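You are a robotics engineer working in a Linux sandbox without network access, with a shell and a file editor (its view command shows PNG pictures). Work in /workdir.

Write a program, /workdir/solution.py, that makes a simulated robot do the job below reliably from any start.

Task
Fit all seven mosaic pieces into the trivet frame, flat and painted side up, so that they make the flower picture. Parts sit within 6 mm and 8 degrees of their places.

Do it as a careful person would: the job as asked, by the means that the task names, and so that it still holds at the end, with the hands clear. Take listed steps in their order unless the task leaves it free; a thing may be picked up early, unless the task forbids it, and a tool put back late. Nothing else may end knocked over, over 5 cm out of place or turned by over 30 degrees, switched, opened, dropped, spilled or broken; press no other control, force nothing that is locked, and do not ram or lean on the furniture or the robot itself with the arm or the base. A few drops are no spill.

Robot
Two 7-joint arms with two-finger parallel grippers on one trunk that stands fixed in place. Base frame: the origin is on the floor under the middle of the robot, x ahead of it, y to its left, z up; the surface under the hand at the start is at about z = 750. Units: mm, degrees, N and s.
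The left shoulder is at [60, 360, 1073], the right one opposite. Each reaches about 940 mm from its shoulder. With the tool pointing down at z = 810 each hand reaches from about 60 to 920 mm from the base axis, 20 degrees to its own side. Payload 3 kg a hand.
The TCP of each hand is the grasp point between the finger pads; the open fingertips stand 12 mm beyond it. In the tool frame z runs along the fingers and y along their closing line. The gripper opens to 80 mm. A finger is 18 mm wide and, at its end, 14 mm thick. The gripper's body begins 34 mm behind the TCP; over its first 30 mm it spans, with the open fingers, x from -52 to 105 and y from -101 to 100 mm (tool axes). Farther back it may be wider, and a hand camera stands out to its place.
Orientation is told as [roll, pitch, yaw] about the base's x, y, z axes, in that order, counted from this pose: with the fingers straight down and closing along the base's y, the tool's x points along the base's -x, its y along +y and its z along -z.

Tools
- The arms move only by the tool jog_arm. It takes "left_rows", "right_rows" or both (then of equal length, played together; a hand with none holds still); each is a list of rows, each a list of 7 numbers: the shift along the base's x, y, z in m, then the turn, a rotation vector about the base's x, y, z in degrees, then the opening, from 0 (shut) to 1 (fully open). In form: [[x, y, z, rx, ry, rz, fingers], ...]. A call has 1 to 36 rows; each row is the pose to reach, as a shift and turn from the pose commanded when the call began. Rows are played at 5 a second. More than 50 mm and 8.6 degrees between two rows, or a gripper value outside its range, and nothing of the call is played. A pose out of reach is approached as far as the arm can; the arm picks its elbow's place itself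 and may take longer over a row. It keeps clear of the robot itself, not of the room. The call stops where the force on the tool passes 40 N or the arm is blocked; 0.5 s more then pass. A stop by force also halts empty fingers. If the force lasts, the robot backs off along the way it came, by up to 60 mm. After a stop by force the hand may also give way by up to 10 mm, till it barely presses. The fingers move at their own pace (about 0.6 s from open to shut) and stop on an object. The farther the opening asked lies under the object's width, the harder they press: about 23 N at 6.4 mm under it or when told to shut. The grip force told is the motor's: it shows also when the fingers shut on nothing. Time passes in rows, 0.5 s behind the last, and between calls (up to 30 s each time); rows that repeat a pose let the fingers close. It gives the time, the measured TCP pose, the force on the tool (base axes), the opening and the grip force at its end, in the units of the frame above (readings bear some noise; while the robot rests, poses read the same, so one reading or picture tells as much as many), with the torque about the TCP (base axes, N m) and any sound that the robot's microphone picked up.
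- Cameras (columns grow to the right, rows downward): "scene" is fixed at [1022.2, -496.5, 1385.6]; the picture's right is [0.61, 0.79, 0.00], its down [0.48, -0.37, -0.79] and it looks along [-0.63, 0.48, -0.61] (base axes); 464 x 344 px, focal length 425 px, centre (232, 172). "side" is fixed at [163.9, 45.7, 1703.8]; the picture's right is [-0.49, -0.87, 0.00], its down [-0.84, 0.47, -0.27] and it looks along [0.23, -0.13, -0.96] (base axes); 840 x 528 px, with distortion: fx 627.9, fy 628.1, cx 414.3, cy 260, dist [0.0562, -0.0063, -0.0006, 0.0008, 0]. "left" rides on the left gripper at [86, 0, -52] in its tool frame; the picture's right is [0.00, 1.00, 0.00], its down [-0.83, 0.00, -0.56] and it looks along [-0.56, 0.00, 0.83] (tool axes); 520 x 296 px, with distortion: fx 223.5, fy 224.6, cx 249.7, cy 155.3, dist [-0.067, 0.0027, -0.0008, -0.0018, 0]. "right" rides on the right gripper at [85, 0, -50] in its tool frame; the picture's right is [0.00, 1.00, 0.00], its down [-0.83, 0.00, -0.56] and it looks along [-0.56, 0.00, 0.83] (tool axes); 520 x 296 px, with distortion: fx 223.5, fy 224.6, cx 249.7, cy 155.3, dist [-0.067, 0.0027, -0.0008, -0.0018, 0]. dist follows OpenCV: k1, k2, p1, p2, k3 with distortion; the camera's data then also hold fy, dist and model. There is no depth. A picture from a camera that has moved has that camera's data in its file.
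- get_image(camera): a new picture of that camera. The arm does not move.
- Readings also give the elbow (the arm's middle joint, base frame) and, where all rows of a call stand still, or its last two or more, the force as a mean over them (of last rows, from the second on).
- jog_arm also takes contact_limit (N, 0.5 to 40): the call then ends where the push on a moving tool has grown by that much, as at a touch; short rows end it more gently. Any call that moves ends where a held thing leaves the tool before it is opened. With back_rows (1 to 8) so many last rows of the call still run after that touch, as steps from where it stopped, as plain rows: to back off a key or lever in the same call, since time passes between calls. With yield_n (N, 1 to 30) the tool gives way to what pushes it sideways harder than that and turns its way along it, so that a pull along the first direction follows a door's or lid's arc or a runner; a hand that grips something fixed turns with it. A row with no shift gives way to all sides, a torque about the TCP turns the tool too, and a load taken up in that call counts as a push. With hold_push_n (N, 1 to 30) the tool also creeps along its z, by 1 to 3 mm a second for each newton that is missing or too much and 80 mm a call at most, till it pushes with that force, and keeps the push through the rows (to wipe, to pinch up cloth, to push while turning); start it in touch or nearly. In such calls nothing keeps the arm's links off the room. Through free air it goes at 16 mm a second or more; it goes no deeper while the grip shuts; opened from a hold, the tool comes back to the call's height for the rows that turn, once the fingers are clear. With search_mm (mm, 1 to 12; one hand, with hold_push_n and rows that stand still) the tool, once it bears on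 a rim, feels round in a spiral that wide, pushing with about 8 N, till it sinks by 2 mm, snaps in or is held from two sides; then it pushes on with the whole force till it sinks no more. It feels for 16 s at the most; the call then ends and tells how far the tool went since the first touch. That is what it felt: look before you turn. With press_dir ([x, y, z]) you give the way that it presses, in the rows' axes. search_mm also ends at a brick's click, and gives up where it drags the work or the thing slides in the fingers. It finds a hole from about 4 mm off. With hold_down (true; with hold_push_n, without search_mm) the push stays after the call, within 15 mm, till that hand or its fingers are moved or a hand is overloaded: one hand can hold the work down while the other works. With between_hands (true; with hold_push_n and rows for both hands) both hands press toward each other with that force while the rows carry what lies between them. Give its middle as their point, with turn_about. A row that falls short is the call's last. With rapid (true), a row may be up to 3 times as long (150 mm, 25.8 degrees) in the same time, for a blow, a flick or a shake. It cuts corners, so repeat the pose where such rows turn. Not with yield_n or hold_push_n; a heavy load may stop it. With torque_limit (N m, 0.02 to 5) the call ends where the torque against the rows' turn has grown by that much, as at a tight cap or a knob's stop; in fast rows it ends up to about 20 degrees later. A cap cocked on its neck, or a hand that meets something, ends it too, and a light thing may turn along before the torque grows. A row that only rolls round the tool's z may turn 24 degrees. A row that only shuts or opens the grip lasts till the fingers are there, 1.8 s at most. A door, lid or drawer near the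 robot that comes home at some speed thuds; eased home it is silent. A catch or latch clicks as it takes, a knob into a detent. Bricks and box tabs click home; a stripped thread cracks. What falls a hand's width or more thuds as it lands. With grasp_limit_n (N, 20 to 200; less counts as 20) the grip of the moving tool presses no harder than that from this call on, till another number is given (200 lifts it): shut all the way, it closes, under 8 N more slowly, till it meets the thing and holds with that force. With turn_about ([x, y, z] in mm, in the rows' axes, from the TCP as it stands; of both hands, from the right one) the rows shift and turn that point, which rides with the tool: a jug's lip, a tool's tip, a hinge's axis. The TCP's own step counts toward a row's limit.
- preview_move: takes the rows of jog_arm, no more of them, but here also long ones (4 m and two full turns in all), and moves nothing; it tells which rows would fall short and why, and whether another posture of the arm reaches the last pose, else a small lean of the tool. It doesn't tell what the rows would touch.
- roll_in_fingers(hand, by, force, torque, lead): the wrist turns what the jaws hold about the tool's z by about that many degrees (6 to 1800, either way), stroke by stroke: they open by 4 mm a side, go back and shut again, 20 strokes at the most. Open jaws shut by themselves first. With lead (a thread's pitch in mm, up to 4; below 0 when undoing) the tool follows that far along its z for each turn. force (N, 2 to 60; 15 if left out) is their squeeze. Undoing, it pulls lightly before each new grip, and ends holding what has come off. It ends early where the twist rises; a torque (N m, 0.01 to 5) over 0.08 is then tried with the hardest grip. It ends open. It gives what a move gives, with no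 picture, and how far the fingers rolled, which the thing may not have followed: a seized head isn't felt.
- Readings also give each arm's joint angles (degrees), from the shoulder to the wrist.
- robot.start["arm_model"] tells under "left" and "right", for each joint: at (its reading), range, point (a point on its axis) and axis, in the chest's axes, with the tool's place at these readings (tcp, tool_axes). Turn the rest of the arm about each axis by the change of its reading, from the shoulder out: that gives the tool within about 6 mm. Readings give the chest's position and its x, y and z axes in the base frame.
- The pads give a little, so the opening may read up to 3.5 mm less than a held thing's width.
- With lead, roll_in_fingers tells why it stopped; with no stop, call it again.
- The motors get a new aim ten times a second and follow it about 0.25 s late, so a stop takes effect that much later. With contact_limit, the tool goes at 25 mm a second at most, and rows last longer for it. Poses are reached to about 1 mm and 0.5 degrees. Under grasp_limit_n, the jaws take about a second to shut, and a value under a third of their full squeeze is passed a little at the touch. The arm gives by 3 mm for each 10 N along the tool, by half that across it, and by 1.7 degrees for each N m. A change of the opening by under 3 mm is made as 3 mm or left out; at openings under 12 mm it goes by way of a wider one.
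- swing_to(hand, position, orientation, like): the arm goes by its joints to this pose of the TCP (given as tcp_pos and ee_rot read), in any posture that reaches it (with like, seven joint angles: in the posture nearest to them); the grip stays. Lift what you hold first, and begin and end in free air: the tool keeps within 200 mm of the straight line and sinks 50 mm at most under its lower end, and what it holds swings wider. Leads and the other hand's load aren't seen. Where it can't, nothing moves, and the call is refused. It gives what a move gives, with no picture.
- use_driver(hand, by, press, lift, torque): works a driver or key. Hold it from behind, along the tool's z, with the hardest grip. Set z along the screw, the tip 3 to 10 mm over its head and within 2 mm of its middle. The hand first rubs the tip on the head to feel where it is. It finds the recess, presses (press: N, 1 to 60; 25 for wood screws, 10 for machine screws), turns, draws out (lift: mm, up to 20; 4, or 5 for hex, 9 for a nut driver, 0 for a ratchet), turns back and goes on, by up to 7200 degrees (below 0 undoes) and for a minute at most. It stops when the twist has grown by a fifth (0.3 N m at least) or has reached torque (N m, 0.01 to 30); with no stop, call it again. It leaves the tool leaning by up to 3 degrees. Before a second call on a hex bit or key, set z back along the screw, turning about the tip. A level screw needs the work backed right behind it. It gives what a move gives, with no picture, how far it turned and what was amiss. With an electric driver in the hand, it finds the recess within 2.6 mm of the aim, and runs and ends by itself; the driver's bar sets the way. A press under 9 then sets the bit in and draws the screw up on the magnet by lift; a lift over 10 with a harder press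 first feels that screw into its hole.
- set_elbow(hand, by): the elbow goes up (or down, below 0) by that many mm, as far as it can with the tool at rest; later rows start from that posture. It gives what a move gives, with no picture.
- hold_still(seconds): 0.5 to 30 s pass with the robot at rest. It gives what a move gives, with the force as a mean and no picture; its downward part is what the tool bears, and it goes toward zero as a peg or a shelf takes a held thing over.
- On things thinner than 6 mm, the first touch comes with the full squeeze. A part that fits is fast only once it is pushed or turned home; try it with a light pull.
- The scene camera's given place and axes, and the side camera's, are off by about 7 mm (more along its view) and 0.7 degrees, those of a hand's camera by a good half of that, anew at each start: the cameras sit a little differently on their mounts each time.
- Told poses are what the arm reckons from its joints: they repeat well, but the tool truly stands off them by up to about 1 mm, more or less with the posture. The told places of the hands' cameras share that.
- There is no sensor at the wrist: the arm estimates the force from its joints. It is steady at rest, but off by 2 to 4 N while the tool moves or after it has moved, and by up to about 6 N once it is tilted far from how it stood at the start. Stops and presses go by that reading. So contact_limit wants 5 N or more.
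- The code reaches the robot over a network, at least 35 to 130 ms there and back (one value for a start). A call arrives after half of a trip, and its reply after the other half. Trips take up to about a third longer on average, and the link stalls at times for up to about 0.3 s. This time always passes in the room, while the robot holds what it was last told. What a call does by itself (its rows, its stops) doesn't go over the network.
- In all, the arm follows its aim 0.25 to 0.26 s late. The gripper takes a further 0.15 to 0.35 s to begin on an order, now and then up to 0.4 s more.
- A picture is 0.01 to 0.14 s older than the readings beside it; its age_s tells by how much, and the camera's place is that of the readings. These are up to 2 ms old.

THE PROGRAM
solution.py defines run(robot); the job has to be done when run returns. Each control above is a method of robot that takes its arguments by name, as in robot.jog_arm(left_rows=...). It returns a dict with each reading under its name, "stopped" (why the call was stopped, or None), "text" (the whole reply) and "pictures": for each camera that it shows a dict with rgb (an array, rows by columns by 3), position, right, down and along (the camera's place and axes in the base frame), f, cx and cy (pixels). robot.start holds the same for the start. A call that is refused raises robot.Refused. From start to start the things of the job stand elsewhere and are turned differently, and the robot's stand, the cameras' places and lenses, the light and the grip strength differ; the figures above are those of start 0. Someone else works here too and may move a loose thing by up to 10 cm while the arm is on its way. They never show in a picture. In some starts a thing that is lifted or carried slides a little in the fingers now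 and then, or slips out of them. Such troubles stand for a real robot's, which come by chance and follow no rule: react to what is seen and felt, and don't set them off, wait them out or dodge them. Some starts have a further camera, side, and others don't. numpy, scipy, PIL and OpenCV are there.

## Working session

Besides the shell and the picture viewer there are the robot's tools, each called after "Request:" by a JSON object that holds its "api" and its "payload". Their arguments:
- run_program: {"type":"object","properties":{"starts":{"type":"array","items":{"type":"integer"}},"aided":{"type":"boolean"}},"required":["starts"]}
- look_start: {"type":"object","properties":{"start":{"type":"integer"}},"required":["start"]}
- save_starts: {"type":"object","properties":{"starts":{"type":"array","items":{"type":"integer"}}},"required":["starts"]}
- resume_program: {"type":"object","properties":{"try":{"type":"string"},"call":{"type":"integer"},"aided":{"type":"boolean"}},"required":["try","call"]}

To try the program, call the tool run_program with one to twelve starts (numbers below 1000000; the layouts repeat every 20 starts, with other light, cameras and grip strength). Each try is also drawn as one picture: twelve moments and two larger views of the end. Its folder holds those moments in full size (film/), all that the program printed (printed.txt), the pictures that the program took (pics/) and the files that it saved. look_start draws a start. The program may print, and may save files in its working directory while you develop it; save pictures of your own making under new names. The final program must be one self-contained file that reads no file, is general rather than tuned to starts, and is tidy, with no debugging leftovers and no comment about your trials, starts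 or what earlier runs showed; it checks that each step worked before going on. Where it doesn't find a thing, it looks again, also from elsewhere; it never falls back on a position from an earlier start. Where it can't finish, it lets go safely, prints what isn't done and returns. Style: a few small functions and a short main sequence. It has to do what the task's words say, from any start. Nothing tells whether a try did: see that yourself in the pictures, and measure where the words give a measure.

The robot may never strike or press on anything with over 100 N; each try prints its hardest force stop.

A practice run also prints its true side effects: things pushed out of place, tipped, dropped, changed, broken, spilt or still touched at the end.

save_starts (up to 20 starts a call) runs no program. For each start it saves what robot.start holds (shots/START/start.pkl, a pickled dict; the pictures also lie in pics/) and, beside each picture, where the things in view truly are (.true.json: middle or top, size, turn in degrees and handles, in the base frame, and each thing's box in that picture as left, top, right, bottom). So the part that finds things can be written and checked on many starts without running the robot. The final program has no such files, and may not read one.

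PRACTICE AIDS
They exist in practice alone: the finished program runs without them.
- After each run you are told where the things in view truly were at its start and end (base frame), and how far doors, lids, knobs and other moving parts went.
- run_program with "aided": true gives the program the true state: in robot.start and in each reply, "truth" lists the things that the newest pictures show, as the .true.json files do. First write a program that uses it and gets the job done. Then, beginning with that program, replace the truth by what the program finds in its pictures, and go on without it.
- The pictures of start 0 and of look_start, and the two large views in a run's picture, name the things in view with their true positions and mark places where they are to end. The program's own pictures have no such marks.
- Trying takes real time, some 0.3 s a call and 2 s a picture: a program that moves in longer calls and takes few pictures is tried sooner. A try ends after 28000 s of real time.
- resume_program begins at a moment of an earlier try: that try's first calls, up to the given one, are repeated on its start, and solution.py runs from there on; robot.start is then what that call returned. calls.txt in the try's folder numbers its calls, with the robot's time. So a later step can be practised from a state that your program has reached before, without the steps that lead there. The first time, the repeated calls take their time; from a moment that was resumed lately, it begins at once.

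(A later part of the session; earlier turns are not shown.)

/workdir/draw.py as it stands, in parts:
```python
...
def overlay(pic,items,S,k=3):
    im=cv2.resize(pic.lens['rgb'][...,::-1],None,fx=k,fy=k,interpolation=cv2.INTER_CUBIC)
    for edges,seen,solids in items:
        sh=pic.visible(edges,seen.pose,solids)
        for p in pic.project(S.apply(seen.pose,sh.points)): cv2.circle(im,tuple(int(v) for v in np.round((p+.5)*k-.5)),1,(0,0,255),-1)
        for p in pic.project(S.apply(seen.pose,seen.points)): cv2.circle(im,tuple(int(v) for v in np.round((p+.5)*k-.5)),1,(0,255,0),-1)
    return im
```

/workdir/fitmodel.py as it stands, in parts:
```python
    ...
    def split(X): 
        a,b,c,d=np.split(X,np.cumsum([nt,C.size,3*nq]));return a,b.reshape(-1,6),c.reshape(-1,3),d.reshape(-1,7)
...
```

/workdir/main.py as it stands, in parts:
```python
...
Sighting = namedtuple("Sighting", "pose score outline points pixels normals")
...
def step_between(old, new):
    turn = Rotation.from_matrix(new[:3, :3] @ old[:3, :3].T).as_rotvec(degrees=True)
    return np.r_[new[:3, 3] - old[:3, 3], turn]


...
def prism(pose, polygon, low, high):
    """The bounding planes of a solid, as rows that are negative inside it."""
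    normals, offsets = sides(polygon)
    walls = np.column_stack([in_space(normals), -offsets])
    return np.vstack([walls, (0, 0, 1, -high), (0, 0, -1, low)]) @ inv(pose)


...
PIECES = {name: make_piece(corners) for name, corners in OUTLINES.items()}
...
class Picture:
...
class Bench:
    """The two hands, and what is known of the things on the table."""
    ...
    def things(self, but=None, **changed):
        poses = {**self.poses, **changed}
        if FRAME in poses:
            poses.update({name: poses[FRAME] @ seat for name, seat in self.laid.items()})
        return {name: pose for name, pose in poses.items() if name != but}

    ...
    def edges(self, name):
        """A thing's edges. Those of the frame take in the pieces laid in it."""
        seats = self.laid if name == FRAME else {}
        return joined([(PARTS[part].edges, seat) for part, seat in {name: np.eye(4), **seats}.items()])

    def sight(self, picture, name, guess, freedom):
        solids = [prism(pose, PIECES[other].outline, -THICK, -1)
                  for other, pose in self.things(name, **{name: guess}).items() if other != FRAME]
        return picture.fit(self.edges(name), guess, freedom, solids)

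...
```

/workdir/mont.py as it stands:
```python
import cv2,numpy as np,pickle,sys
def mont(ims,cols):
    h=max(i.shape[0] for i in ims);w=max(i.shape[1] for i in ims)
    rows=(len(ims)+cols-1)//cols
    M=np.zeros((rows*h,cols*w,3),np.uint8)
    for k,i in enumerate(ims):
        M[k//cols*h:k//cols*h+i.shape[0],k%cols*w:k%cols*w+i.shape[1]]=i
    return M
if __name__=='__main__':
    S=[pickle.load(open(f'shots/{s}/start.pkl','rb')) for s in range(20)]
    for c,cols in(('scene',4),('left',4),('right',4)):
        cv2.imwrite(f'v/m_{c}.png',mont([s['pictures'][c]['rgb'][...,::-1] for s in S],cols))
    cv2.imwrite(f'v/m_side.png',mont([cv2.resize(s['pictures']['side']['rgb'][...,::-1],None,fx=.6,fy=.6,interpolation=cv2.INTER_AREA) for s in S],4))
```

Request:
{"api": "run_program", "payload": {"starts": [0], "aided": true}}

```text
start 0: the program ran to its end; ended at 512 s after 265 calls; force stops 0; side effects: none; picture: runs/009_start0/film.png
truly, at the start (base frame, mm): trivet frame middle [592.0, 1.0, 756.0], turned -88.0 degrees; mosaic piece middle [418.0, -155.0, 756.0], turned -105.0 degrees; mosaic piece middle [497.0, -376.0, 756.0], turned -168.0 degrees; mosaic piece middle [633.0, 138.0, 756.0], turned 28.0 degrees; mosaic piece middle [470.0, 184.0, 756.0], turned -85.0 degrees; mosaic piece middle [452.0, 5.0, 756.0], turned 2.0 degrees; mosaic piece middle [583.0, -281.0, 756.0], turned -162.0 degrees; mosaic piece middle [588.0, -149.0, 756.0], turned 20.0 degrees; new tea light middle [742.0, 165.0, 761.0], turned -90.0 degrees; new tea light middle [730.0, 110.0, 761.0], turned -90.0 degrees; candle snuffer middle [848.0, 211.0, 759.0], turned -90.0 degrees; amber candle holder middle [800.0, 50.0, 767.0], turned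 -90.0 degrees; lid middle [905.0, -240.0, 969.0], turned -50.0 degrees; pink booklet cover middle [787.0, -410.0, 753.0], turned to -0.0 degrees (shut 0.0, open 178.0); pink booklet middle [787.0, -409.0, 751.0], turned -98.0 degrees; lighter trigger middle [959.0, 205.0, 760.0], slid to -0.0 (shut 0.0, open 8.0)
truly, at the end (base frame, mm): trivet frame middle [591.0, 1.0, 756.0], turned -88.0 degrees; mosaic piece middle [589.0, -1.0, 764.0], turned -88.0 degrees; mosaic piece middle [628.0, 43.0, 764.0], turned -88.0 degrees; mosaic piece middle [637.0, -10.0, 764.0], turned -88.0 degrees; mosaic piece middle [621.0, -40.0, 764.0], turned -87.0 degrees; mosaic piece middle [555.0, -39.0, 764.0], turned -88.0 degrees; mosaic piece middle [546.0, 21.0, 764.0], turned -88.0 degrees; mosaic piece middle [563.0, 44.0, 764.0], turned -88.0 degrees
truly, parts that move: pink booklet cover turns from 0 (shut) to 178 (open) degrees: -0 at the start, -0 to -0 on the way, -0 at the end; lighter trigger slides from 0 (shut) to 8 (open) mm: -0 at the start, -0 to -0 on the way, -0 at the end
19 [-0.7 -0.5 -0.1  1.5  0.6 -0.3] (542.2,13.7,769.3 yaw -88.1 tilt 1.6)
    pic59 top petals    0.95/0.89 n291 [ 0.1 -0.1  0.8  2.  -0.6  0.3] (640.1,-7.6,770.1 yaw -86.6 tilt 2.1)
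    pic59 leaves        0.99/0.98 n293 [ 0.  -0.1  0.2  0.9  0.4  0. ] (569.4,47.7,769.6 yaw -87.7 tilt 1.0)
    pic59 side petals   0.97/0.93 n342 [-0.3  0.1 -0.4 -0.6 -0.1 -0.2] (620.0,-47.2,769.0 yaw -87.6 tilt 0.6)
    pic59 three dots    0.99/0.97 n345 [ 0.   0.1  0.5  0.3 -0.3  0. ] (553.3,-43.6,769.8 yaw -87.8 tilt 0.4)
    pic59 two dots      1.00/1.00 n331 [-0.5 -0.4  1.1  0.4  0.5 -0.1] (628.8,44.0,770.4 yaw -88.0 tilt 0.6)
    LAID stem[-0.1 -0.  -0.3] top p[0.7 0.1 1.1] leave[-0.5  0.3  0.1] side [-0.3  0.2  0.2] three[ 0.2 -0.9 -0.1] two d[-0.2  0.3 -0.3]
[247] t=449.4 GRASP flower centre left cost 28.1 w 54.6 grip (0.1,-2.2,8.0 yaw -61.7 tilt 0.0) to place
    pic60 flower centre 0.94/0.93 n290 [ 0.1  0.1  0.4  0.6 -0.2  0.2] (419.6,-155.0,762.4 yaw -105.0 tilt 0.6)
    [253] ease [ 0.2  0.4  0.1 -0.3 -0.  -0. ] F [0.0, -2.2, 1.3] w 62.8
    width 53.9 22.5 yaw -167
    pic61 flower centre 0.83/0.56 n240 [-0.2 -0.8  0.2 -0.2 -0.  -0. ] (590.2,-2.7,790.4 yaw -87.6 tilt 0.2)
    pic61 trivet frame  0.83/0.80 n1173 [0.1 0.5 1.1 0.2 0.1 0.2] (592.1,0.3,762.4 yaw -87.6 tilt 0.2)
    entry [-0.3  0.   0.   0.   0.   0. ]
    [259] ease [ 0.1  0.3  0.1  0.1 -0.1  0. ] F [0.6, -0.8, 0.6] w 53.9
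    pic62 trivet frame  0.97/0.95 n1903 [-0.1  0.5 -0.3  0.2 -0.2  0.1] (592.0,0.7,762.1 yaw -87.5 tilt 0.3)
    pic62 flower centre 0.94/0.92 n290 [ 0.3  1.3 -0.3 -0.6  0.   0. ] (590.8,-0.6,770.1 yaw -87.5 tilt 0.6)
    pic62 stem          0.99/0.99 n320 [-0.1 -0.1 -0.4  1.9 -3.4 -0.2] (542.0,14.3,769.8 yaw -87.9 tilt 3.9)
    pic62 top petals    0.96/0.90 n294 [-0.1 -0.   0.8  1.   0.6 -0.5] (640.0,-6.4,770.9 yaw -86.8 tilt 1.2)
    pic62 leaves        1.00/1.00 n296 [ 0.   0.1 -0.5 -0.7  0.1 -0.1] (569.2,48.6,769.6 yaw -87.5 tilt 0.7)
    pic62 side petals   0.99/0.99 n350 [ 0.1 -0.2 -0.8 -0.1 -0.5  0.1] (620.4,-46.3,769.3 yaw -87.2 tilt 0.5)
    pic62 three dots    1.00/0.99 n348 [-0.   0.   0.1  0.2  0.5 -0.2] (553.6,-42.9,770.2 yaw -87.7 tilt 0.6)
    pic62 two dots      1.00/1.00 n341 [ 0.6  0.4 -0.6  0.2 -0.  -0.1] (629.2,45.6,769.5 yaw -87.8 tilt 0.2)
    LAID flowe[-0.8  0.4 -0.1] top p[ 0.7 -0.1  0.7] leave[-0.6  0.3 -0. ] side [-0.1  0.3  0.3] three[ 0.2 -0.9 -0.2] two d[-0.6  0.9 -0.3]
Neither hand can bring the stem to its place.
Not laid: stem.
real 723 pictures 63
```

```bash
cd /workdir && cat runs/009_start0/printed.txt | cut -c1-190
```

```text
    [7] stop: stopped in row 16 (left hand): the force on the tool changed by as much as was asked; the commanded pose now l [ 0.6  0.4  8.3 -0.1 -0.   0.3] [-0.6, -0.3, 2.0] w 0.0
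    [7] ease [ 0.6  0.4  8.3 -0.1 -0.   0.3] F [-0.6, -0.3, 2.0] w 0.0
    pic2 three dots    0.99/0.99 n347 [-0.6  3.4  2.9 -0.5 -0.1 -0.2] (456.3,-0.4,764.9 yaw 2.1 tilt 0.6)
    pic3 three dots    1.00/0.99 n348 [ 0.2  5.6  3.3 -0.4  0.2 -0.3] (457.1,1.8,765.3 yaw 2.0 tilt 0.4)
    pic4 three dots    1.00/1.00 n349 [-1.4  3.6  3.2 -0.8  0.7 -0.5] (455.5,-0.2,765.2 yaw 1.9 tilt 1.1)
    pic5 three dots    1.00/0.99 n348 [-4.1  4.7  3.1 -0.4  0.  -0.4] (452.8,0.9,765.1 yaw 1.9 tilt 0.4)
CALIB left 0.3 [0.75, -2.21, 2.3, 0.14, 0.26, -0.2]
    [23] stop: stopped in row 16 (right hand): the force on the tool changed by as much as was asked; the commanded pose now  [-0.1 -0.   7.5 -0.1 -0.   0.2] [0.6, 0.2, 0.1] w 0.0
    [23] ease [-0.1 -0.   7.5 -0.1 -0.   0.2] F [0.6, 0.2, 0.1] w 0.0
    pic8 two dots      1.00/1.00 n341 [  1.1   0.3 -12.6  -0.1   0.1  -0.1] (500.7,-376.8,749.4 yaw -168.4 tilt 0.2)
    pic9 two dots      1.00/1.00 n341 [  1.2  -0.5 -13.    0.1   0.3  -0. ] (500.8,-377.6,749.0 yaw -168.3 tilt 0.3)
    pic10 two dots      1.00/1.00 n341 [  1.    0.7 -13.1  -0.3   0.1  -0.1] (500.6,-376.4,748.9 yaw -168.4 tilt 0.3)
    pic11 two dots      1.00/1.00 n341 [  0.1   1.1 -13.1  -0.1   0.1  -0.1] (499.6,-376.0,748.9 yaw -168.4 tilt 0.1)
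CALIB right -0.5 [-0.06, 1.96, -12.5, -0.06, 0.05, -0.27]
[42] SURVEY 
    trivet frame (593.8,-0.5,762.0 yaw -87.5 tilt 0.0) 
    two dots (499.8,-377.0,762.0 yaw -168.1 tilt 0.0) 
    three dots (455.9,0.6,762.0 yaw 2.5 tilt 0.0) 
    top petals (630.5,138.5,762.0 yaw 27.8 tilt 0.0) 
    leaves (582.2,-145.6,762.0 yaw 18.8 tilt 0.0) 
    side petals (469.2,177.6,762.0 yaw -85.4 tilt 0.0) 
    stem (576.5,-278.9,762.0 yaw -161.8 tilt 0.0) 
    flower centre (419.6,-155.2,762.0 yaw -105.1 tilt 0.0) []
[42] t=90.0 GRASP two dots right cost 1.5 w 63.3 grip (-2.6,2.2,6.5 yaw -130.0 tilt 0.0) to place
    pic16 two dots      1.00/1.00 n340 [ 0.2  0.3  0.3 -0.   0.  -0. ] (500.0,-376.7,762.3 yaw -168.2 tilt 0.1)
    [46] ease [-0.3  0.2 -0.2  0.1  0.1  0.1] F [-0.3, 1.3, 0.6] w 70.8
    width 62.5 23.0 yaw 62
    pic17 two dots      1.00/1.00 n324 [-0.3 -0.8  0.6  0.2 -0.2  0.4] (630.2,42.8,790.0 yaw -87.1 tilt 0.4)
    pic17 trivet frame  0.96/0.96 n213 [-2.1  0.2  0.5  0.   0.1 -0.3] (591.7,-0.4,762.5 yaw -87.8 tilt 0.1)
    entry [ 1.2 -1.3  0.   0.   0.   0. ]
    [52] ease [ 0.3 -0.6 -0.  -0.1  0.   0.1] F [0.0, 0.7, -0.3] w 62.4
    [53] ease [-0.3  0.3 -0.3 -0.1  0.   0.1] F [-0.5, -0.1, -0.4] w 62.4
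    [54] ease [-0.5  0.3  0.9  0.  -0.  -0.3] F [-0.8, -0.1, 0.4] w 62.4
    pic18 trivet frame  1.00/1.00 n266 [ 0.6  0.3 -0.8 -0.  -0.1  0. ] (592.2,-0.1,761.7 yaw -87.8 tilt 0.1)
    pic18 two dots      1.00/1.00 n334 [ 0.9  0.8 -0.5  0.2  0.1 -0.2] (629.1,44.4,770.0 yaw -88.0 tilt 0.2)
    LAID two d[-0.5  0.4 -0.2]
[59] t=121.7 GRASP three dots right cost 1.1 w 60.2 grip (3.6,-3.6,6.5 yaw 44.9 tilt 0.0) to place
    pic19 three dots    1.00/1.00 n349 [-0.7  0.7  0.2 -0.1 -0.1 -0.6] (455.2,1.3,762.2 yaw 1.9 tilt 0.1)
    [63] ease [-0.1  0.4  0.1  0.1  0.2  0.2] F [0.5, -2.2, -1.6] w 68.0
    width 59.2 23.4 yaw 47
    [66] stop: stopped in row 13 (right hand): the held thing left the tool; the commanded pose is now the measured one [ 0.2  0.6  0.   0.1  0.2 -0.1] [-0.3, 0.3, 0.6] w 49.4
The right hand didn't get there: stopped in row 13 (right hand): the held thing left the tool; the commanded pose is now the measured one.
    [67] stop: stopped in row 5 (right hand): the force on the tool changed by as much as was asked; the commanded pose now l [-0.1  0.3 20.  -0.1  0.1  0.1] [1.1, 0.4, 0.3] w 0.0
    [67] ease [-0.1  0.3 20.  -0.1  0.1  0.1] F [1.1, 0.4, 0.3] w 0.0
[89] SURVEY 
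    trivet frame (592.2,0.3,762.0 yaw -87.3 tilt 0.0) 
    three dots (550.7,-47.7,773.6 yaw -85.7 tilt 0.5) 
    top petals (630.6,137.8,762.0 yaw 26.4 tilt 0.0) 
    side petals (469.5,177.0,762.0 yaw -84.8 tilt 0.0) 
    leaves (582.1,-145.6,762.0 yaw 19.1 tilt 0.0) 
    stem (576.4,-279.4,762.0 yaw -161.7 tilt 0.0) 
    flower centre (419.4,-155.1,762.0 yaw -105.1 tilt 0.0) ['two dots']
[89] t=184.7 GRASP three dots left cost 0.4 w 60.2 grip (3.6,-3.6,6.5 yaw 44.9 tilt 0.0) to place
    pic28 three dots    1.00/0.99 n348 [ 0.6  0.8  0.9  0.3  0.3 -0.1] (551.2,-46.9,774.5 yaw -85.9 tilt 0.2)
    [94] ease [ 0.6  0.3  0.4  0.  -0.1 -0.3] F [-0.7, -0.3, 1.6] w 68.0
    width 59.2 23.1 yaw -41
    pic29 three dots    0.99/0.98 n328 [ 0.7  0.7  0.2  0.3  0.1 -0. ] (555.5,-42.9,790.7 yaw -87.3 tilt 0.1)
    pic29 trivet frame  0.99/0.98 n462 [ 0.   0.9  0.5 -0.2  0.1 -0.3] (592.2,1.2,762.5 yaw -87.6 tilt 0.2)
    entry [-1.2  1.3  0.   0.   0.   0. ]
    [100] ease [ 0.   0.7 -0.3  0.2  0.1 -0.2] F [1.5, -2.1, -0.5] w 59.2
    [101] ease [-0.3 -0.2 -0.2  0.1  0.1 -0.1] F [2.4, -0.5, -0.9] w 59.2
    [102] stop: stopped in row 2 (left hand): the force on the tool changed by as much as was asked; the commanded pose now li [-0.2  0.1  0.5  0.1  0.2 -0.1] [2.0, -1.0, -0.1] w 59.2
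    [102] ease [-0.2  0.1  0.5  0.1  0.2 -0.1] F [2.0, -1.0, -0.1] w 59.2
    pic30 trivet frame  1.00/1.00 n543 [-0.2 -0.4  0.3 -0.2 -0.   0. ] (591.9,0.8,762.8 yaw -87.6 tilt 0.2)
    pic30 three dots    0.99/0.98 n346 [-1.1 -1.  -0.7  0.3  0.4 -0.1] (553.5,-43.1,769.8 yaw -87.7 tilt 0.5)
    pic30 two dots      1.00/1.00 n341 [ 0.5  0.3 -1.   0.4 -0.2  0.1] (629.2,45.7,769.8 yaw -87.7 tilt 0.4)
    LAID three[ 0.5 -0.9 -0.1] two d[-0.8  0.9 -0.1]
[106] t=221.3 GRASP side petals left cost 1.0 w 44.1 grip (-4.9,0.0,6.5 yaw -90.0 tilt 0.0) to place
    pic31 side petals   0.99/0.97 n348 [-0.7  0.9 -0.1  0.6  0.  -0.4] (468.8,177.9,761.9 yaw -85.2 tilt 0.6)
    [111] ease [-0.2 -0.3  0.4 -0.2  0.  -0.1] F [0.4, 0.9, 0.9] w 52.0
    width 43.4 22.6 yaw -175
    pic32 side petals   0.94/0.83 n309 [-0.2 -0.8  0.4 -0.4  0.2 -0.1] (619.2,-47.2,791.1 yaw -87.7 tilt 0.3)
    pic32 trivet frame  0.95/0.91 n459 [-1.   0.3 -0.4  0.4  0.2  0.1] (591.0,1.1,762.3 yaw -87.5 tilt 0.4)
    entry [-0.8 -0.8  0.   0.   0.  -0. ]
    [117] ease [ 0.1 -0.6  0.3  0.2  0.   0. ] F [1.1, -0.5, 2.6] w 43.4
    [118] ease [-0.4  0.1 -0.   0.2  0.   0. ] F [0.6, -0.1, 2.0] w 43.4
    [119] stop: stopped in row 2 (left hand): the force on the tool changed by as much as was asked; the commanded pose now li [-0.1  0.   0.8  0.2  0.   0. ] [1.4, -0.5, 3.3] w 43.4
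    [119] ease [-0.1  0.   0.8  0.2  0.   0. ] F [1.4, -0.5, 3.3] w 43.4
    pic33 trivet frame  1.00/1.00 n833 [ 0.9 -0.5 -0.7 -0.  -0.1 -0.1] (591.9,0.6,761.7 yaw -87.6 tilt 0.1)
    pic33 side petals   0.98/0.96 n346 [ 1.2 -0.1 -0.6 -0.1 -0.2  0.2] (620.2,-46.2,769.7 yaw -87.2 tilt 0.2)
    pic33 three dots    1.00/0.99 n348 [0.  0.  0.2 0.5 0.2 0.1] (553.5,-43.2,769.8 yaw -87.6 tilt 0.5)
    pic33 two dots      1.00/1.00 n340 [ 0.  -0.  -0.2  0.4 -0.2  0. ] (629.1,45.6,769.4 yaw -87.7 tilt 0.4)
    LAID side [-0.4  0.4  0.3] three[ 0.4 -0.8 -0. ] two d[-0.8  0.9 -0.1]
[124] t=252.3 GRASP leaves left cost 0.4 w 43.9 grip (4.6,0.0,6.5 yaw -90.0 tilt 0.0) to place
    pic34 leaves        1.00/0.99 n295 [ 0.  -0.6 -0.2 -0.2  0.2  0.7] (582.1,-146.2,761.8 yaw 19.9 tilt 0.3)
    [128] ease [0.  0.5 0.1 0.1 0.1 0. ] F [-0.5, -1.4, 2.2] w 52.0
    width 43.2 22.6 yaw -70
    pic35 leaves        0.97/0.93 n242 [-0.2 -0.3  0.4  0.1 -0.1  0.2] (568.7,47.6,790.6 yaw -87.3 tilt 0.3)
    pic35 trivet frame  0.94/0.90 n943 [-0.  -0.4  0.2  0.2 -0.2  0. ] (591.9,0.2,761.8 yaw -87.6 tilt 0.3)
    entry [0.7 0.8 0.  0.  0.  0. ]
    [134] ease [ 0.7 -0.1 -0.  -0.1 -0.2 -0.1] F [-1.2, -1.4, 1.2] w 43.0
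    [135] ease [-0.2  0.2 -0.3 -0.1 -0.2 -0.1] F [-0.7, -1.6, 0.5] w 43.0
    [136] stop: stopped in row 2 (left hand): the force on the tool changed by as much as was asked; the commanded pose now li [-0.1 -0.3  1.1 -0.1 -0.3 -0.1] [-1.1, -1.5, 1.8] w 43.0
    [136] ease [-0.1 -0.3  1.1 -0.1 -0.3 -0.1] F [-1.1, -1.5, 1.8] w 43.0
    pic36 trivet frame  0.99/0.99 n1129 [ 0.2  0.6 -0.2 -0.1 -0.2 -0. ] (592.1,0.8,761.6 yaw -87.6 tilt 0.2)
    pic36 leaves        1.00/1.00 n296 [ 0.5  1.3 -0.2 -0.6 -0.1 -0. ] (569.4,48.8,769.6 yaw -87.6 tilt 0.6)
    pic36 side petals   0.98/0.95 n345 [ 0.   0.   0.2 -0.1 -0.2 -0. ] (620.4,-46.0,769.8 yaw -87.3 tilt 0.2)
    pic36 three dots    1.00/0.99 n348 [-0.   0.1  0.2  0.3  0.2 -0. ] (553.7,-43.0,769.8 yaw -87.6 tilt 0.4)
    pic36 two dots      1.00/1.00 n341 [ 0.  -0.  -0.1  0.5 -0.2 -0. ] (629.4,45.7,769.5 yaw -87.7 tilt 0.6)
    LAID leave[-0.7  0.3 -0. ] side [-0.4  0.4  0.3] three[ 0.4 -0.8 -0. ] two d[-0.7  0.9 -0.2]
[141] t=281.4 GRASP top petals left cost 4.5 w 41.8 grip (0.0,-3.1,6.5 yaw 0.0 tilt 0.0) to place
    pic37 top petals    0.95/0.88 n291 [-0.9  1.   0.1 -0.4 -0.4  2.1] (629.7,138.8,762.1 yaw 28.4 tilt 0.6)
    [145] ease [ 0.   0.3 -0.4 -0.  -0.2 -0.1] F [-0.1, -0.1, 0.1] w 49.9
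    width 40.8 22.7 yaw 28
    [147] stop: stopped in row 4 (left hand): the held thing left the tool; the commanded pose is now the measured one [-0.1 -0.2  0.3 -0.  -0.1 -0.1] [-0.2, -0.1, -2.2] w 0.0
The left hand didn't get there: stopped in row 4 (left hand): the held thing left the tool; the commanded pose is now the measured one.
[158] SURVEY 
    trivet frame (593.7,-0.1,762.0 yaw -87.4 tilt 0.0) 
    top petals (637.6,143.4,762.0 yaw 33.3 tilt 0.0) 
    stem (576.7,-279.0,762.0 yaw -161.7 tilt 0.0) 
    flower centre (419.1,-155.2,762.0 yaw -105.2 tilt 0.0) ['leaves', 'side petals', 'three dots', 'two dots']
[158] t=306.4 GRASP top petals left cost 4.5 w 41.8 grip (0.0,-3.1,6.5 yaw 0.0 tilt 0.0) to place
    pic42 top petals    0.95/0.89 n292 [-0.3 -0.2  0.2 -0.3 -0.4  1. ] (637.3,143.2,762.2 yaw 34.3 tilt 0.5)
    [163] ease [ 0.7 -0.3  0.2  0.   0.1 -0. ] F [-0.7, -1.3, 0.5] w 49.9
    width 40.9 22.9 yaw 34
    pic43 top petals    0.94/0.84 n259 [0.1 0.5 0.3 0.2 0.2 0.2] (642.3,-6.0,790.3 yaw -87.1 tilt 0.4)
    pic43 trivet frame  0.96/0.94 n862 [-2.   0.1  0.4 -0.1  0.2 -0.2] (591.7,0.0,762.4 yaw -87.6 tilt 0.2)
    entry [-0.8 -0.8  0.   0.   0.  -0. ]
    [169] ease [-0.3 -0.4  0.2  0.  -0.1  0.1] F [0.6, -1.1, 1.3] w 40.8
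    [170] ease [-0.1  0.8  0.2  0.  -0.1  0.1] F [-0.2, -1.0, 0.3] w 40.8
    [171] stop: stopped in row 2 (left hand): the force on the tool changed by as much as was asked; the commanded pose now li [ 0.3 -0.4  1.   0.  -0.1  0.1] [-0.1, -0.7, 1.4] w 40.8
    [171] ease [ 0.3 -0.4  1.   0.  -0.1  0.1] F [-0.1, -0.7, 1.4] w 40.8
    pic44 trivet frame  0.99/0.98 n1246 [ 0.5  0.8 -0.9 -0.1 -0.1  0.1] (592.2,0.8,761.5 yaw -87.5 tilt 0.1)
    pic44 top petals    0.95/0.89 n292 [0.6 0.3 0.4 0.8 0.6 0.8] (640.3,-6.2,770.7 yaw -86.8 tilt 1.0)
    pic44 leaves        1.00/1.00 n296 [ 0.  -0.   0.  -0.6  0.1  0.1] (569.4,48.7,769.5 yaw -87.5 tilt 0.6)
    pic44 side petals   0.98/0.96 n346 [ 0.2 -0.1 -0.3  0.1 -0.6  0.1] (620.7,-46.1,769.2 yaw -87.2 tilt 0.6)
    pic44 three dots    1.00/0.99 n348 [ 0.   0.   0.2  0.5  0.3 -0. ] (553.8,-43.0,769.6 yaw -87.6 tilt 0.6)
    pic44 two dots      1.00/1.00 n340 [-0.  -0.  -0.   0.5 -0.1 -0. ] (629.4,45.7,769.4 yaw -87.7 tilt 0.5)
    LAID top p[0.5 0.1 0.7] leave[-0.7  0.3  0. ] side [-0.3  0.5  0.3] three[ 0.4 -0.8 -0.1] two d[-0.7  0.9 -0.2]
[175] t=318.0 GRASP stem right cost 8.3 w 43.0 grip (0.5,1.4,6.5 yaw 161.3 tilt 0.0) to place
    pic45 stem          0.92/0.82 n297 [ 0.3 -0.4  0.2  0.2  0.  -0. ] (576.9,-279.4,762.2 yaw -161.7 tilt 0.2)
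    [180] ease [-0.2 -0.1  0.6  0.1  0.2  0.2] F [-0.7, 0.7, 0.2] w 51.0
    width 41.9 23.3 yaw 0
The stem isn't seen where it was expected.
    [185] stop: stopped in row 9 (right hand): the force on the tool changed by as much as was asked; the commanded pose now l [ 0.3 -0.3  9.9  0.  -0.2  0.2] [-0.9, 0.0, 0.8] w 41.9
    [185] ease [ 0.3 -0.3  9.9  0.  -0.2  0.2] F [-0.9, 0.0, 0.8] w 41.9
[197] SURVEY 
    trivet frame (594.0,-0.2,762.0 yaw -87.5 tilt 0.0) 
    stem (542.2,12.5,772.7 yaw -89.5 tilt 2.6) 
    flower centre (419.5,-155.1,762.0 yaw -105.2 tilt 0.0) ['top petals', 'leaves', 'side petals', 'three dots', 'two dots']
[197] t=382.5 GRASP stem left cost 8.3 w 43.0 grip (0.5,1.4,6.5 yaw -18.7 tilt 0.0) to place
    pic51 stem          0.97/0.94 n314 [ 0.5  0.6 -3.   2.9 -0.2  1.2] (542.8,13.1,769.8 yaw -88.4 tilt 0.3)
    [202] ease [-0.2  0.3  0.3 -0.3 -0.2 -0.2] F [0.4, -1.5, 1.3] w 50.9
    width 41.5 22.9 yaw -107
    pic52 stem          0.99/0.97 n292 [ 0.1 -0.4  0.7  0.   0.8 -1. ] (544.6,12.8,791.0 yaw -88.4 tilt 0.6)
    pic52 trivet frame  0.86/0.85 n1109 [-1.2  0.2  0.2  0.1 -0.  -0. ] (592.7,-0.0,762.2 yaw -87.5 tilt 0.1)
    entry [-0.  1.  0.  0.  0.  0.]
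    [208] ease [-0.  -0.3 -0.3 -0.2  0.1 -0. ] F [-1.2, -1.5, 2.0] w 41.5
    [209] ease [ 0.2  0.3  0.2 -0.2  0.1 -0. ] F [-0.7, -1.2, 0.8] w 41.5
    [210] ease [ 0.4  0.4  1.   0.1  0.1 -0. ] F [-1.2, -0.8, 3.7] w 41.5
    pic53 trivet frame  0.94/0.95 n1492 [-0.5  0.6 -0.7 -0.1 -0.3 -0.1] (592.2,0.6,761.5 yaw -87.5 tilt 0.3)
    pic53 stem          0.99/0.99 n321 [-0.4  1.1 -0.7  1.4 -2.7 -0.2] (542.5,14.6,769.5 yaw -87.6 tilt 3.1)
    pic53 top petals    0.95/0.88 n291 [ 0.1 -0.   1.1  1.   0.5 -0. ] (640.5,-6.4,770.5 yaw -86.8 tilt 1.1)
    pic53 leaves        1.00/1.00 n296 [-0.  -0.1  0.  -0.5  0.3  0.1] (569.4,48.5,769.5 yaw -87.4 tilt 0.6)
    pic53 side petals   0.99/0.96 n347 [-0.  -0.1 -0.4 -0.2 -0.7  0. ] (620.7,-46.4,769.1 yaw -87.2 tilt 0.7)
    pic53 three dots    0.99/0.99 n347 [-0.1  0.1  0.1 -0.2  0.1  0. ] (553.8,-43.1,769.6 yaw -87.6 tilt 0.2)
    pic53 two dots      1.00/1.00 n340 [-0.  -0.  -0.1  0.5 -0.   0.1] (629.4,45.5,769.4 yaw -87.7 tilt 0.5)
    LAID top p[0.6 0.2 0.7] leave[-0.7  0.3  0.1] side [-0.2  0.5  0.4] three[ 0.3 -0.9 -0.1] two d[-0.7  0.9 -0.1]
[214] t=419.3 GRASP stem left cost 8.3 w 43.0 grip (0.5,1.4,6.5 yaw -18.7 tilt 0.0) to place
    pic54 stem          0.98/0.96 n317 [ 0.1 -0.4 -0.  -1.6  2.7  0.1] (542.5,14.2,769.5 yaw -87.5 tilt 0.2)
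    [218] ease [-0.2  0.  -0.5  0.1 -0.1 -0. ] F [0.2, 0.8, 2.1] w 50.5
    width 41.9 22.8 yaw -106
    pic55 stem          0.98/0.96 n293 [ 0.2 -0.   0.7  0.4  0.3 -0.9] (542.7,14.6,790.6 yaw -88.4 tilt 0.3)
    pic55 trivet frame  0.88/0.85 n1126 [ 0.4 -0.4  0.5  0.1  0.   0. ] (592.6,0.2,762.0 yaw -87.5 tilt 0.1)
    entry [0. 1. 0. 0. 0. 0.]
    [224] ease [-0.  -0.1  0.2 -0.1 -0.2 -0.1] F [-0.7, -0.2, 0.6] w 41.9
    [225] ease [ 0.2 -0.5  0.  -0.  -0.1 -0.1] F [0.8, 0.1, -0.6] w 41.9
    [226] ease [ 0.2 -0.6  1.   0.1 -0.1 -0.1] F [0.4, -0.3, 2.0] w 41.9
    pic56 trivet frame  0.94/0.95 n1554 [-0.6  0.5 -0.4 -0.  -0.1  0. ] (592.0,0.7,761.6 yaw -87.5 tilt 0.1)
    pic56 stem          0.99/0.98 n320 [-0.9  0.3 -0.7  1.5 -2.7 -0.2] (541.9,14.1,769.4 yaw -87.7 tilt 3.1)
    pic56 top petals    0.96/0.90 n293 [-0.2 -0.   1.2  1.1  0.4  0.1] (640.0,-6.4,770.8 yaw -86.7 tilt 1.2)
    pic56 leaves        1.00/1.00 n296 [-0.   0.  -0.1 -0.3  0.2 -0.1] (569.2,48.6,769.5 yaw -87.5 tilt 0.4)
    pic56 side petals   0.98/0.96 n346 [-0.  -0.  -0.4  0.1 -0.6 -0. ] (620.5,-46.3,769.2 yaw -87.1 tilt 0.6)
    pic56 three dots    0.99/0.99 n347 [-0.  -0.   0.1  0.1  0.2 -0. ] (553.6,-43.0,769.7 yaw -87.6 tilt 0.2)
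    pic56 two dots      1.00/1.00 n340 [-0.1 -0.1 -0.   0.5 -0.1 -0.1] (629.1,45.5,769.6 yaw -87.7 tilt 0.5)
    LAID top p[ 0.6 -0.   0.8] leave[-0.7  0.3  0.1] side [-0.2  0.5  0.4] three[ 0.3 -0.9 -0.1] two d[-0.6  0.8 -0.2]
[230] t=395.1 GRASP stem right cost 8.3 w 43.0 grip (0.5,1.4,6.5 yaw 161.3 tilt 0.0) to place
    pic57 stem          0.93/0.94 n300 [ 0.8 -0.4  0.7 -1.5  2.8 -0.2] (542.7,13.7,770.0 yaw -87.9 tilt 0.1)
    [235] ease [ 0.1 -0.5  0.8  0.  -0.2 -0.2] F [-0.1, -0.8, 0.7] w 50.9
    width 41.2 22.2 yaw 73
    pic58 stem          0.52/0.81 n142 [ 0.5  1.   0.5  0.3  0.1 -1.4] (542.4,15.2,790.8 yaw -88.7 tilt 0.2)
    pic58 trivet frame  0.89/0.86 n1028 [ 0.6 -0.3 -0.1  0.2 -0.3 -0.2] (592.6,0.4,761.5 yaw -87.7 tilt 0.3)
    entry [-0.  1.  0.  0.  0.  0.]
    [241] ease [ 0.3 -0.4  0.1  0.1  0.2 -0.1] F [1.1, 0.5, 0.3] w 41.2
    [242] ease [ 0.2 -0.6  0.   0.1  0.2 -0.1] F [-0.9, 0.2, -0.2] w 41.2
    [243] stop: stopped in row 2 (right hand): the force on the tool changed by as much as was asked; the commanded pose now l [ 0.1 -0.2  1.2  0.1  0.3 -0.1] [-1.1, 0.7, -0.5] w 41.2
    [243] ease [ 0.1 -0.2  1.2  0.1  0.3 -0.1] F [-1.1, 0.7, -0.5] w 41.2
    pic59 trivet frame  0.92/0.91 n1511 [-0.7 -0.6 -0.1  0.2 -0.1 -0. ] (592.0,-0.2,761.4 yaw -87.8 tilt 0.2)
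    pic59 stem          0.99/0.97 n319 [-0.7 -0.5 -0.1  1.5  0.6 -0.3] (542.2,13.7,769.3 yaw -88.1 tilt 1.6)
    pic59 top petals    0.95/0.89 n291 [ 0.1 -0.1  0.8  2.  -0.6  0.3] (640.1,-7.6,770.1 yaw -86.6 tilt 2.1)
    pic59 leaves        0.99/0.98 n293 [ 0.  -0.1  0.2  0.9  0.4  0. ] (569.4,47.7,769.6 yaw -87.7 tilt 1.0)
    pic59 side petals   0.97/0.93 n342 [-0.3  0.1 -0.4 -0.6 -0.1 -0.2] (620.0,-47.2,769.0 yaw -87.6 tilt 0.6)
    pic59 three dots    0.99/0.97 n345 [ 0.   0.1  0.5  0.3 -0.3  0. ] (553.3,-43.6,769.8 yaw -87.8 tilt 0.4)
    pic59 two dots      1.00/1.00 n331 [-0.5 -0.4  1.1  0.4  0.5 -0.1] (628.8,44.0,770.4 yaw -88.0 tilt 0.6)
    LAID stem[-0.1 -0.  -0.3] top p[0.7 0.1 1.1] leave[-0.5  0.3  0.1] side [-0.3  0.2  0.2] three[ 0.2 -0.9 -0.1] two d[-0.2  0.3 -0.3]
[247] t=449.4 GRASP flower centre left cost 28.1 w 54.6 grip (0.1,-2.2,8.0 yaw -61.7 tilt 0.0) to place
    pic60 flower centre 0.94/0.93 n290 [ 0.1  0.1  0.4  0.6 -0.2  0.2] (419.6,-155.0,762.4 yaw -105.0 tilt 0.6)
    [253] ease [ 0.2  0.4  0.1 -0.3 -0.  -0. ] F [0.0, -2.2, 1.3] w 62.8
    width 53.9 22.5 yaw -167
    pic61 flower centre 0.83/0.56 n240 [-0.2 -0.8  0.2 -0.2 -0.  -0. ] (590.2,-2.7,790.4 yaw -87.6 tilt 0.2)
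    pic61 trivet frame  0.83/0.80 n1173 [0.1 0.5 1.1 0.2 0.1 0.2] (592.1,0.3,762.4 yaw -87.6 tilt 0.2)
    entry [-0.3  0.   0.   0.   0.   0. ]
    [259] ease [ 0.1  0.3  0.1  0.1 -0.1  0. ] F [0.6, -0.8, 0.6] w 53.9
    pic62 trivet frame  0.97/0.95 n1903 [-0.1  0.5 -0.3  0.2 -0.2  0.1] (592.0,0.7,762.1 yaw -87.5 tilt 0.3)
    pic62 flower centre 0.94/0.92 n290 [ 0.3  1.3 -0.3 -0.6  0.   0. ] (590.8,-0.6,770.1 yaw -87.5 tilt 0.6)
    pic62 stem          0.99/0.99 n320 [-0.1 -0.1 -0.4  1.9 -3.4 -0.2] (542.0,14.3,769.8 yaw -87.9 tilt 3.9)
    pic62 top petals    0.96/0.90 n294 [-0.1 -0.   0.8  1.   0.6 -0.5] (640.0,-6.4,770.9 yaw -86.8 tilt 1.2)
    pic62 leaves        1.00/1.00 n296 [ 0.   0.1 -0.5 -0.7  0.1 -0.1] (569.2,48.6,769.6 yaw -87.5 tilt 0.7)
    pic62 side petals   0.99/0.99 n350 [ 0.1 -0.2 -0.8 -0.1 -0.5  0.1] (620.4,-46.3,769.3 yaw -87.2 tilt 0.5)
    pic62 three dots    1.00/0.99 n348 [-0.   0.   0.1  0.2  0.5 -0.2] (553.6,-42.9,770.2 yaw -87.7 tilt 0.6)
    pic62 two dots      1.00/1.00 n341 [ 0.6  0.4 -0.6  0.2 -0.  -0.1] (629.2,45.6,769.5 yaw -87.8 tilt 0.2)
    LAID flowe[-0.8  0.4 -0.1] top p[ 0.7 -0.1  0.7] leave[-0.6  0.3 -0. ] side [-0.1  0.3  0.3] three[ 0.2 -0.9 -0.2] two d[-0.6  0.9 -0.3]
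Neither hand can bring the stem to its place.
Not laid: stem.
real 723 pictures 63
```

View /workdir/runs/009_start0/film.png

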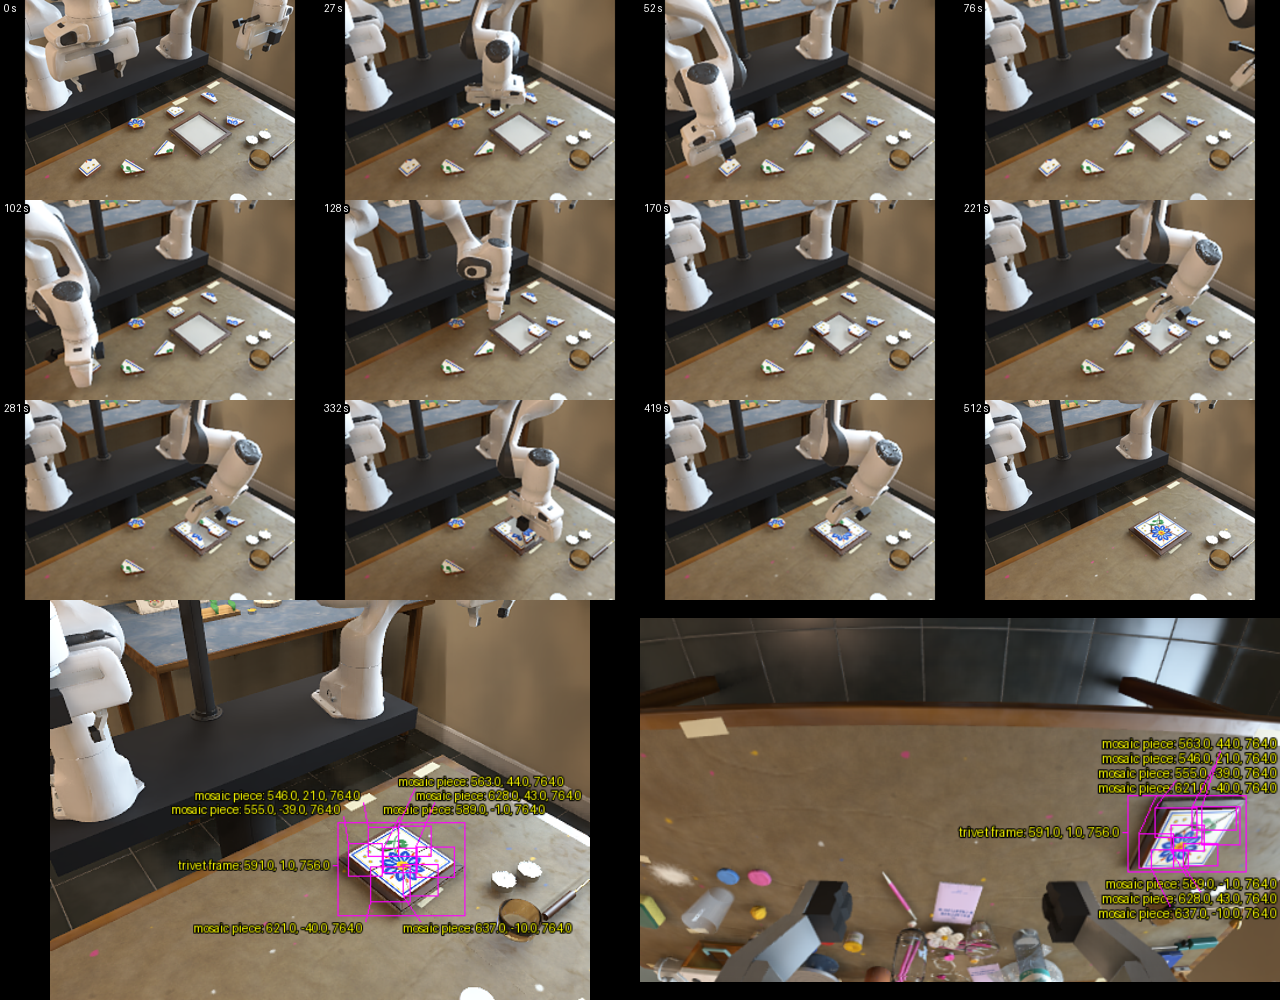

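```bash
cd /workdir && cat > lg.py <<'E'
import sys,pickle,glob,cv2,numpy as np,types
import main as M,draw
from mont import mont
np.set_printoptions(suppress=True,precision=2,linewidth=200)
def load(run):
    L=pickle.load(open(f'runs/{run}/log.pkl','rb'))
    for d in L:
        d['pic']=M.Picture(d['pic']['lens'],d['pic']['pose'],d['pic']['fingers'])
        for s in d['spots']: s['seen']=s['seen'] and M.Sighting(*s['seen'])
    return L
def bench(s):
    b=M.Bench.__new__(M.Bench);b.poses=dict(s['poses']);b.laid=dict(s['laid']);return b
def solids(b,name,guess):
    return [M.prism(p,M.PIECES[o].outline,-M.THICK,-1) for o,p in b.things(name,**{name:guess}).items() if o!=M.FRAME]
def show(d,which=None,k=2):
    items=[]
    for i,s in enumerate(d['spots']):
        if which is not None and i not in which: continue
        b=bench(s);seen=s['seen'] or b.sight(d['pic'],s['name'],s['guess'],M.FREE)
        if seen is None: print('none',s['name']);continue
        if not s['seen']: print('unconv',s['name'],seen.score,seen.outline,M.step_between(s['guess'],seen.pose))
        items.append((b.edges(s['name']),seen,solids(b,s['name'],seen.pose)))
    return draw.overlay(d['pic'],items,M,k)
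if __name__=='__main__':
    L=load(sys.argv[1]);ims=[]
    for a in sys.argv[2:]:
        k,*w=map(int,a.split(':'));ims+=[cv2.resize(L[k]['pic'].lens['rgb'][...,::-1],None,fx=2,fy=2,interpolation=cv2.INTER_CUBIC),show(L[k],w or None)]
    cv2.imwrite('v/a.png',mont(ims,2))
E
python lg.py 009_start0 46 53:1:2 61
```

```text
unconv stem 0.5161290322580645 0.797979797979798 [ 0.49 -1.16  1.12  0.31 -0.17 -1.03]
```

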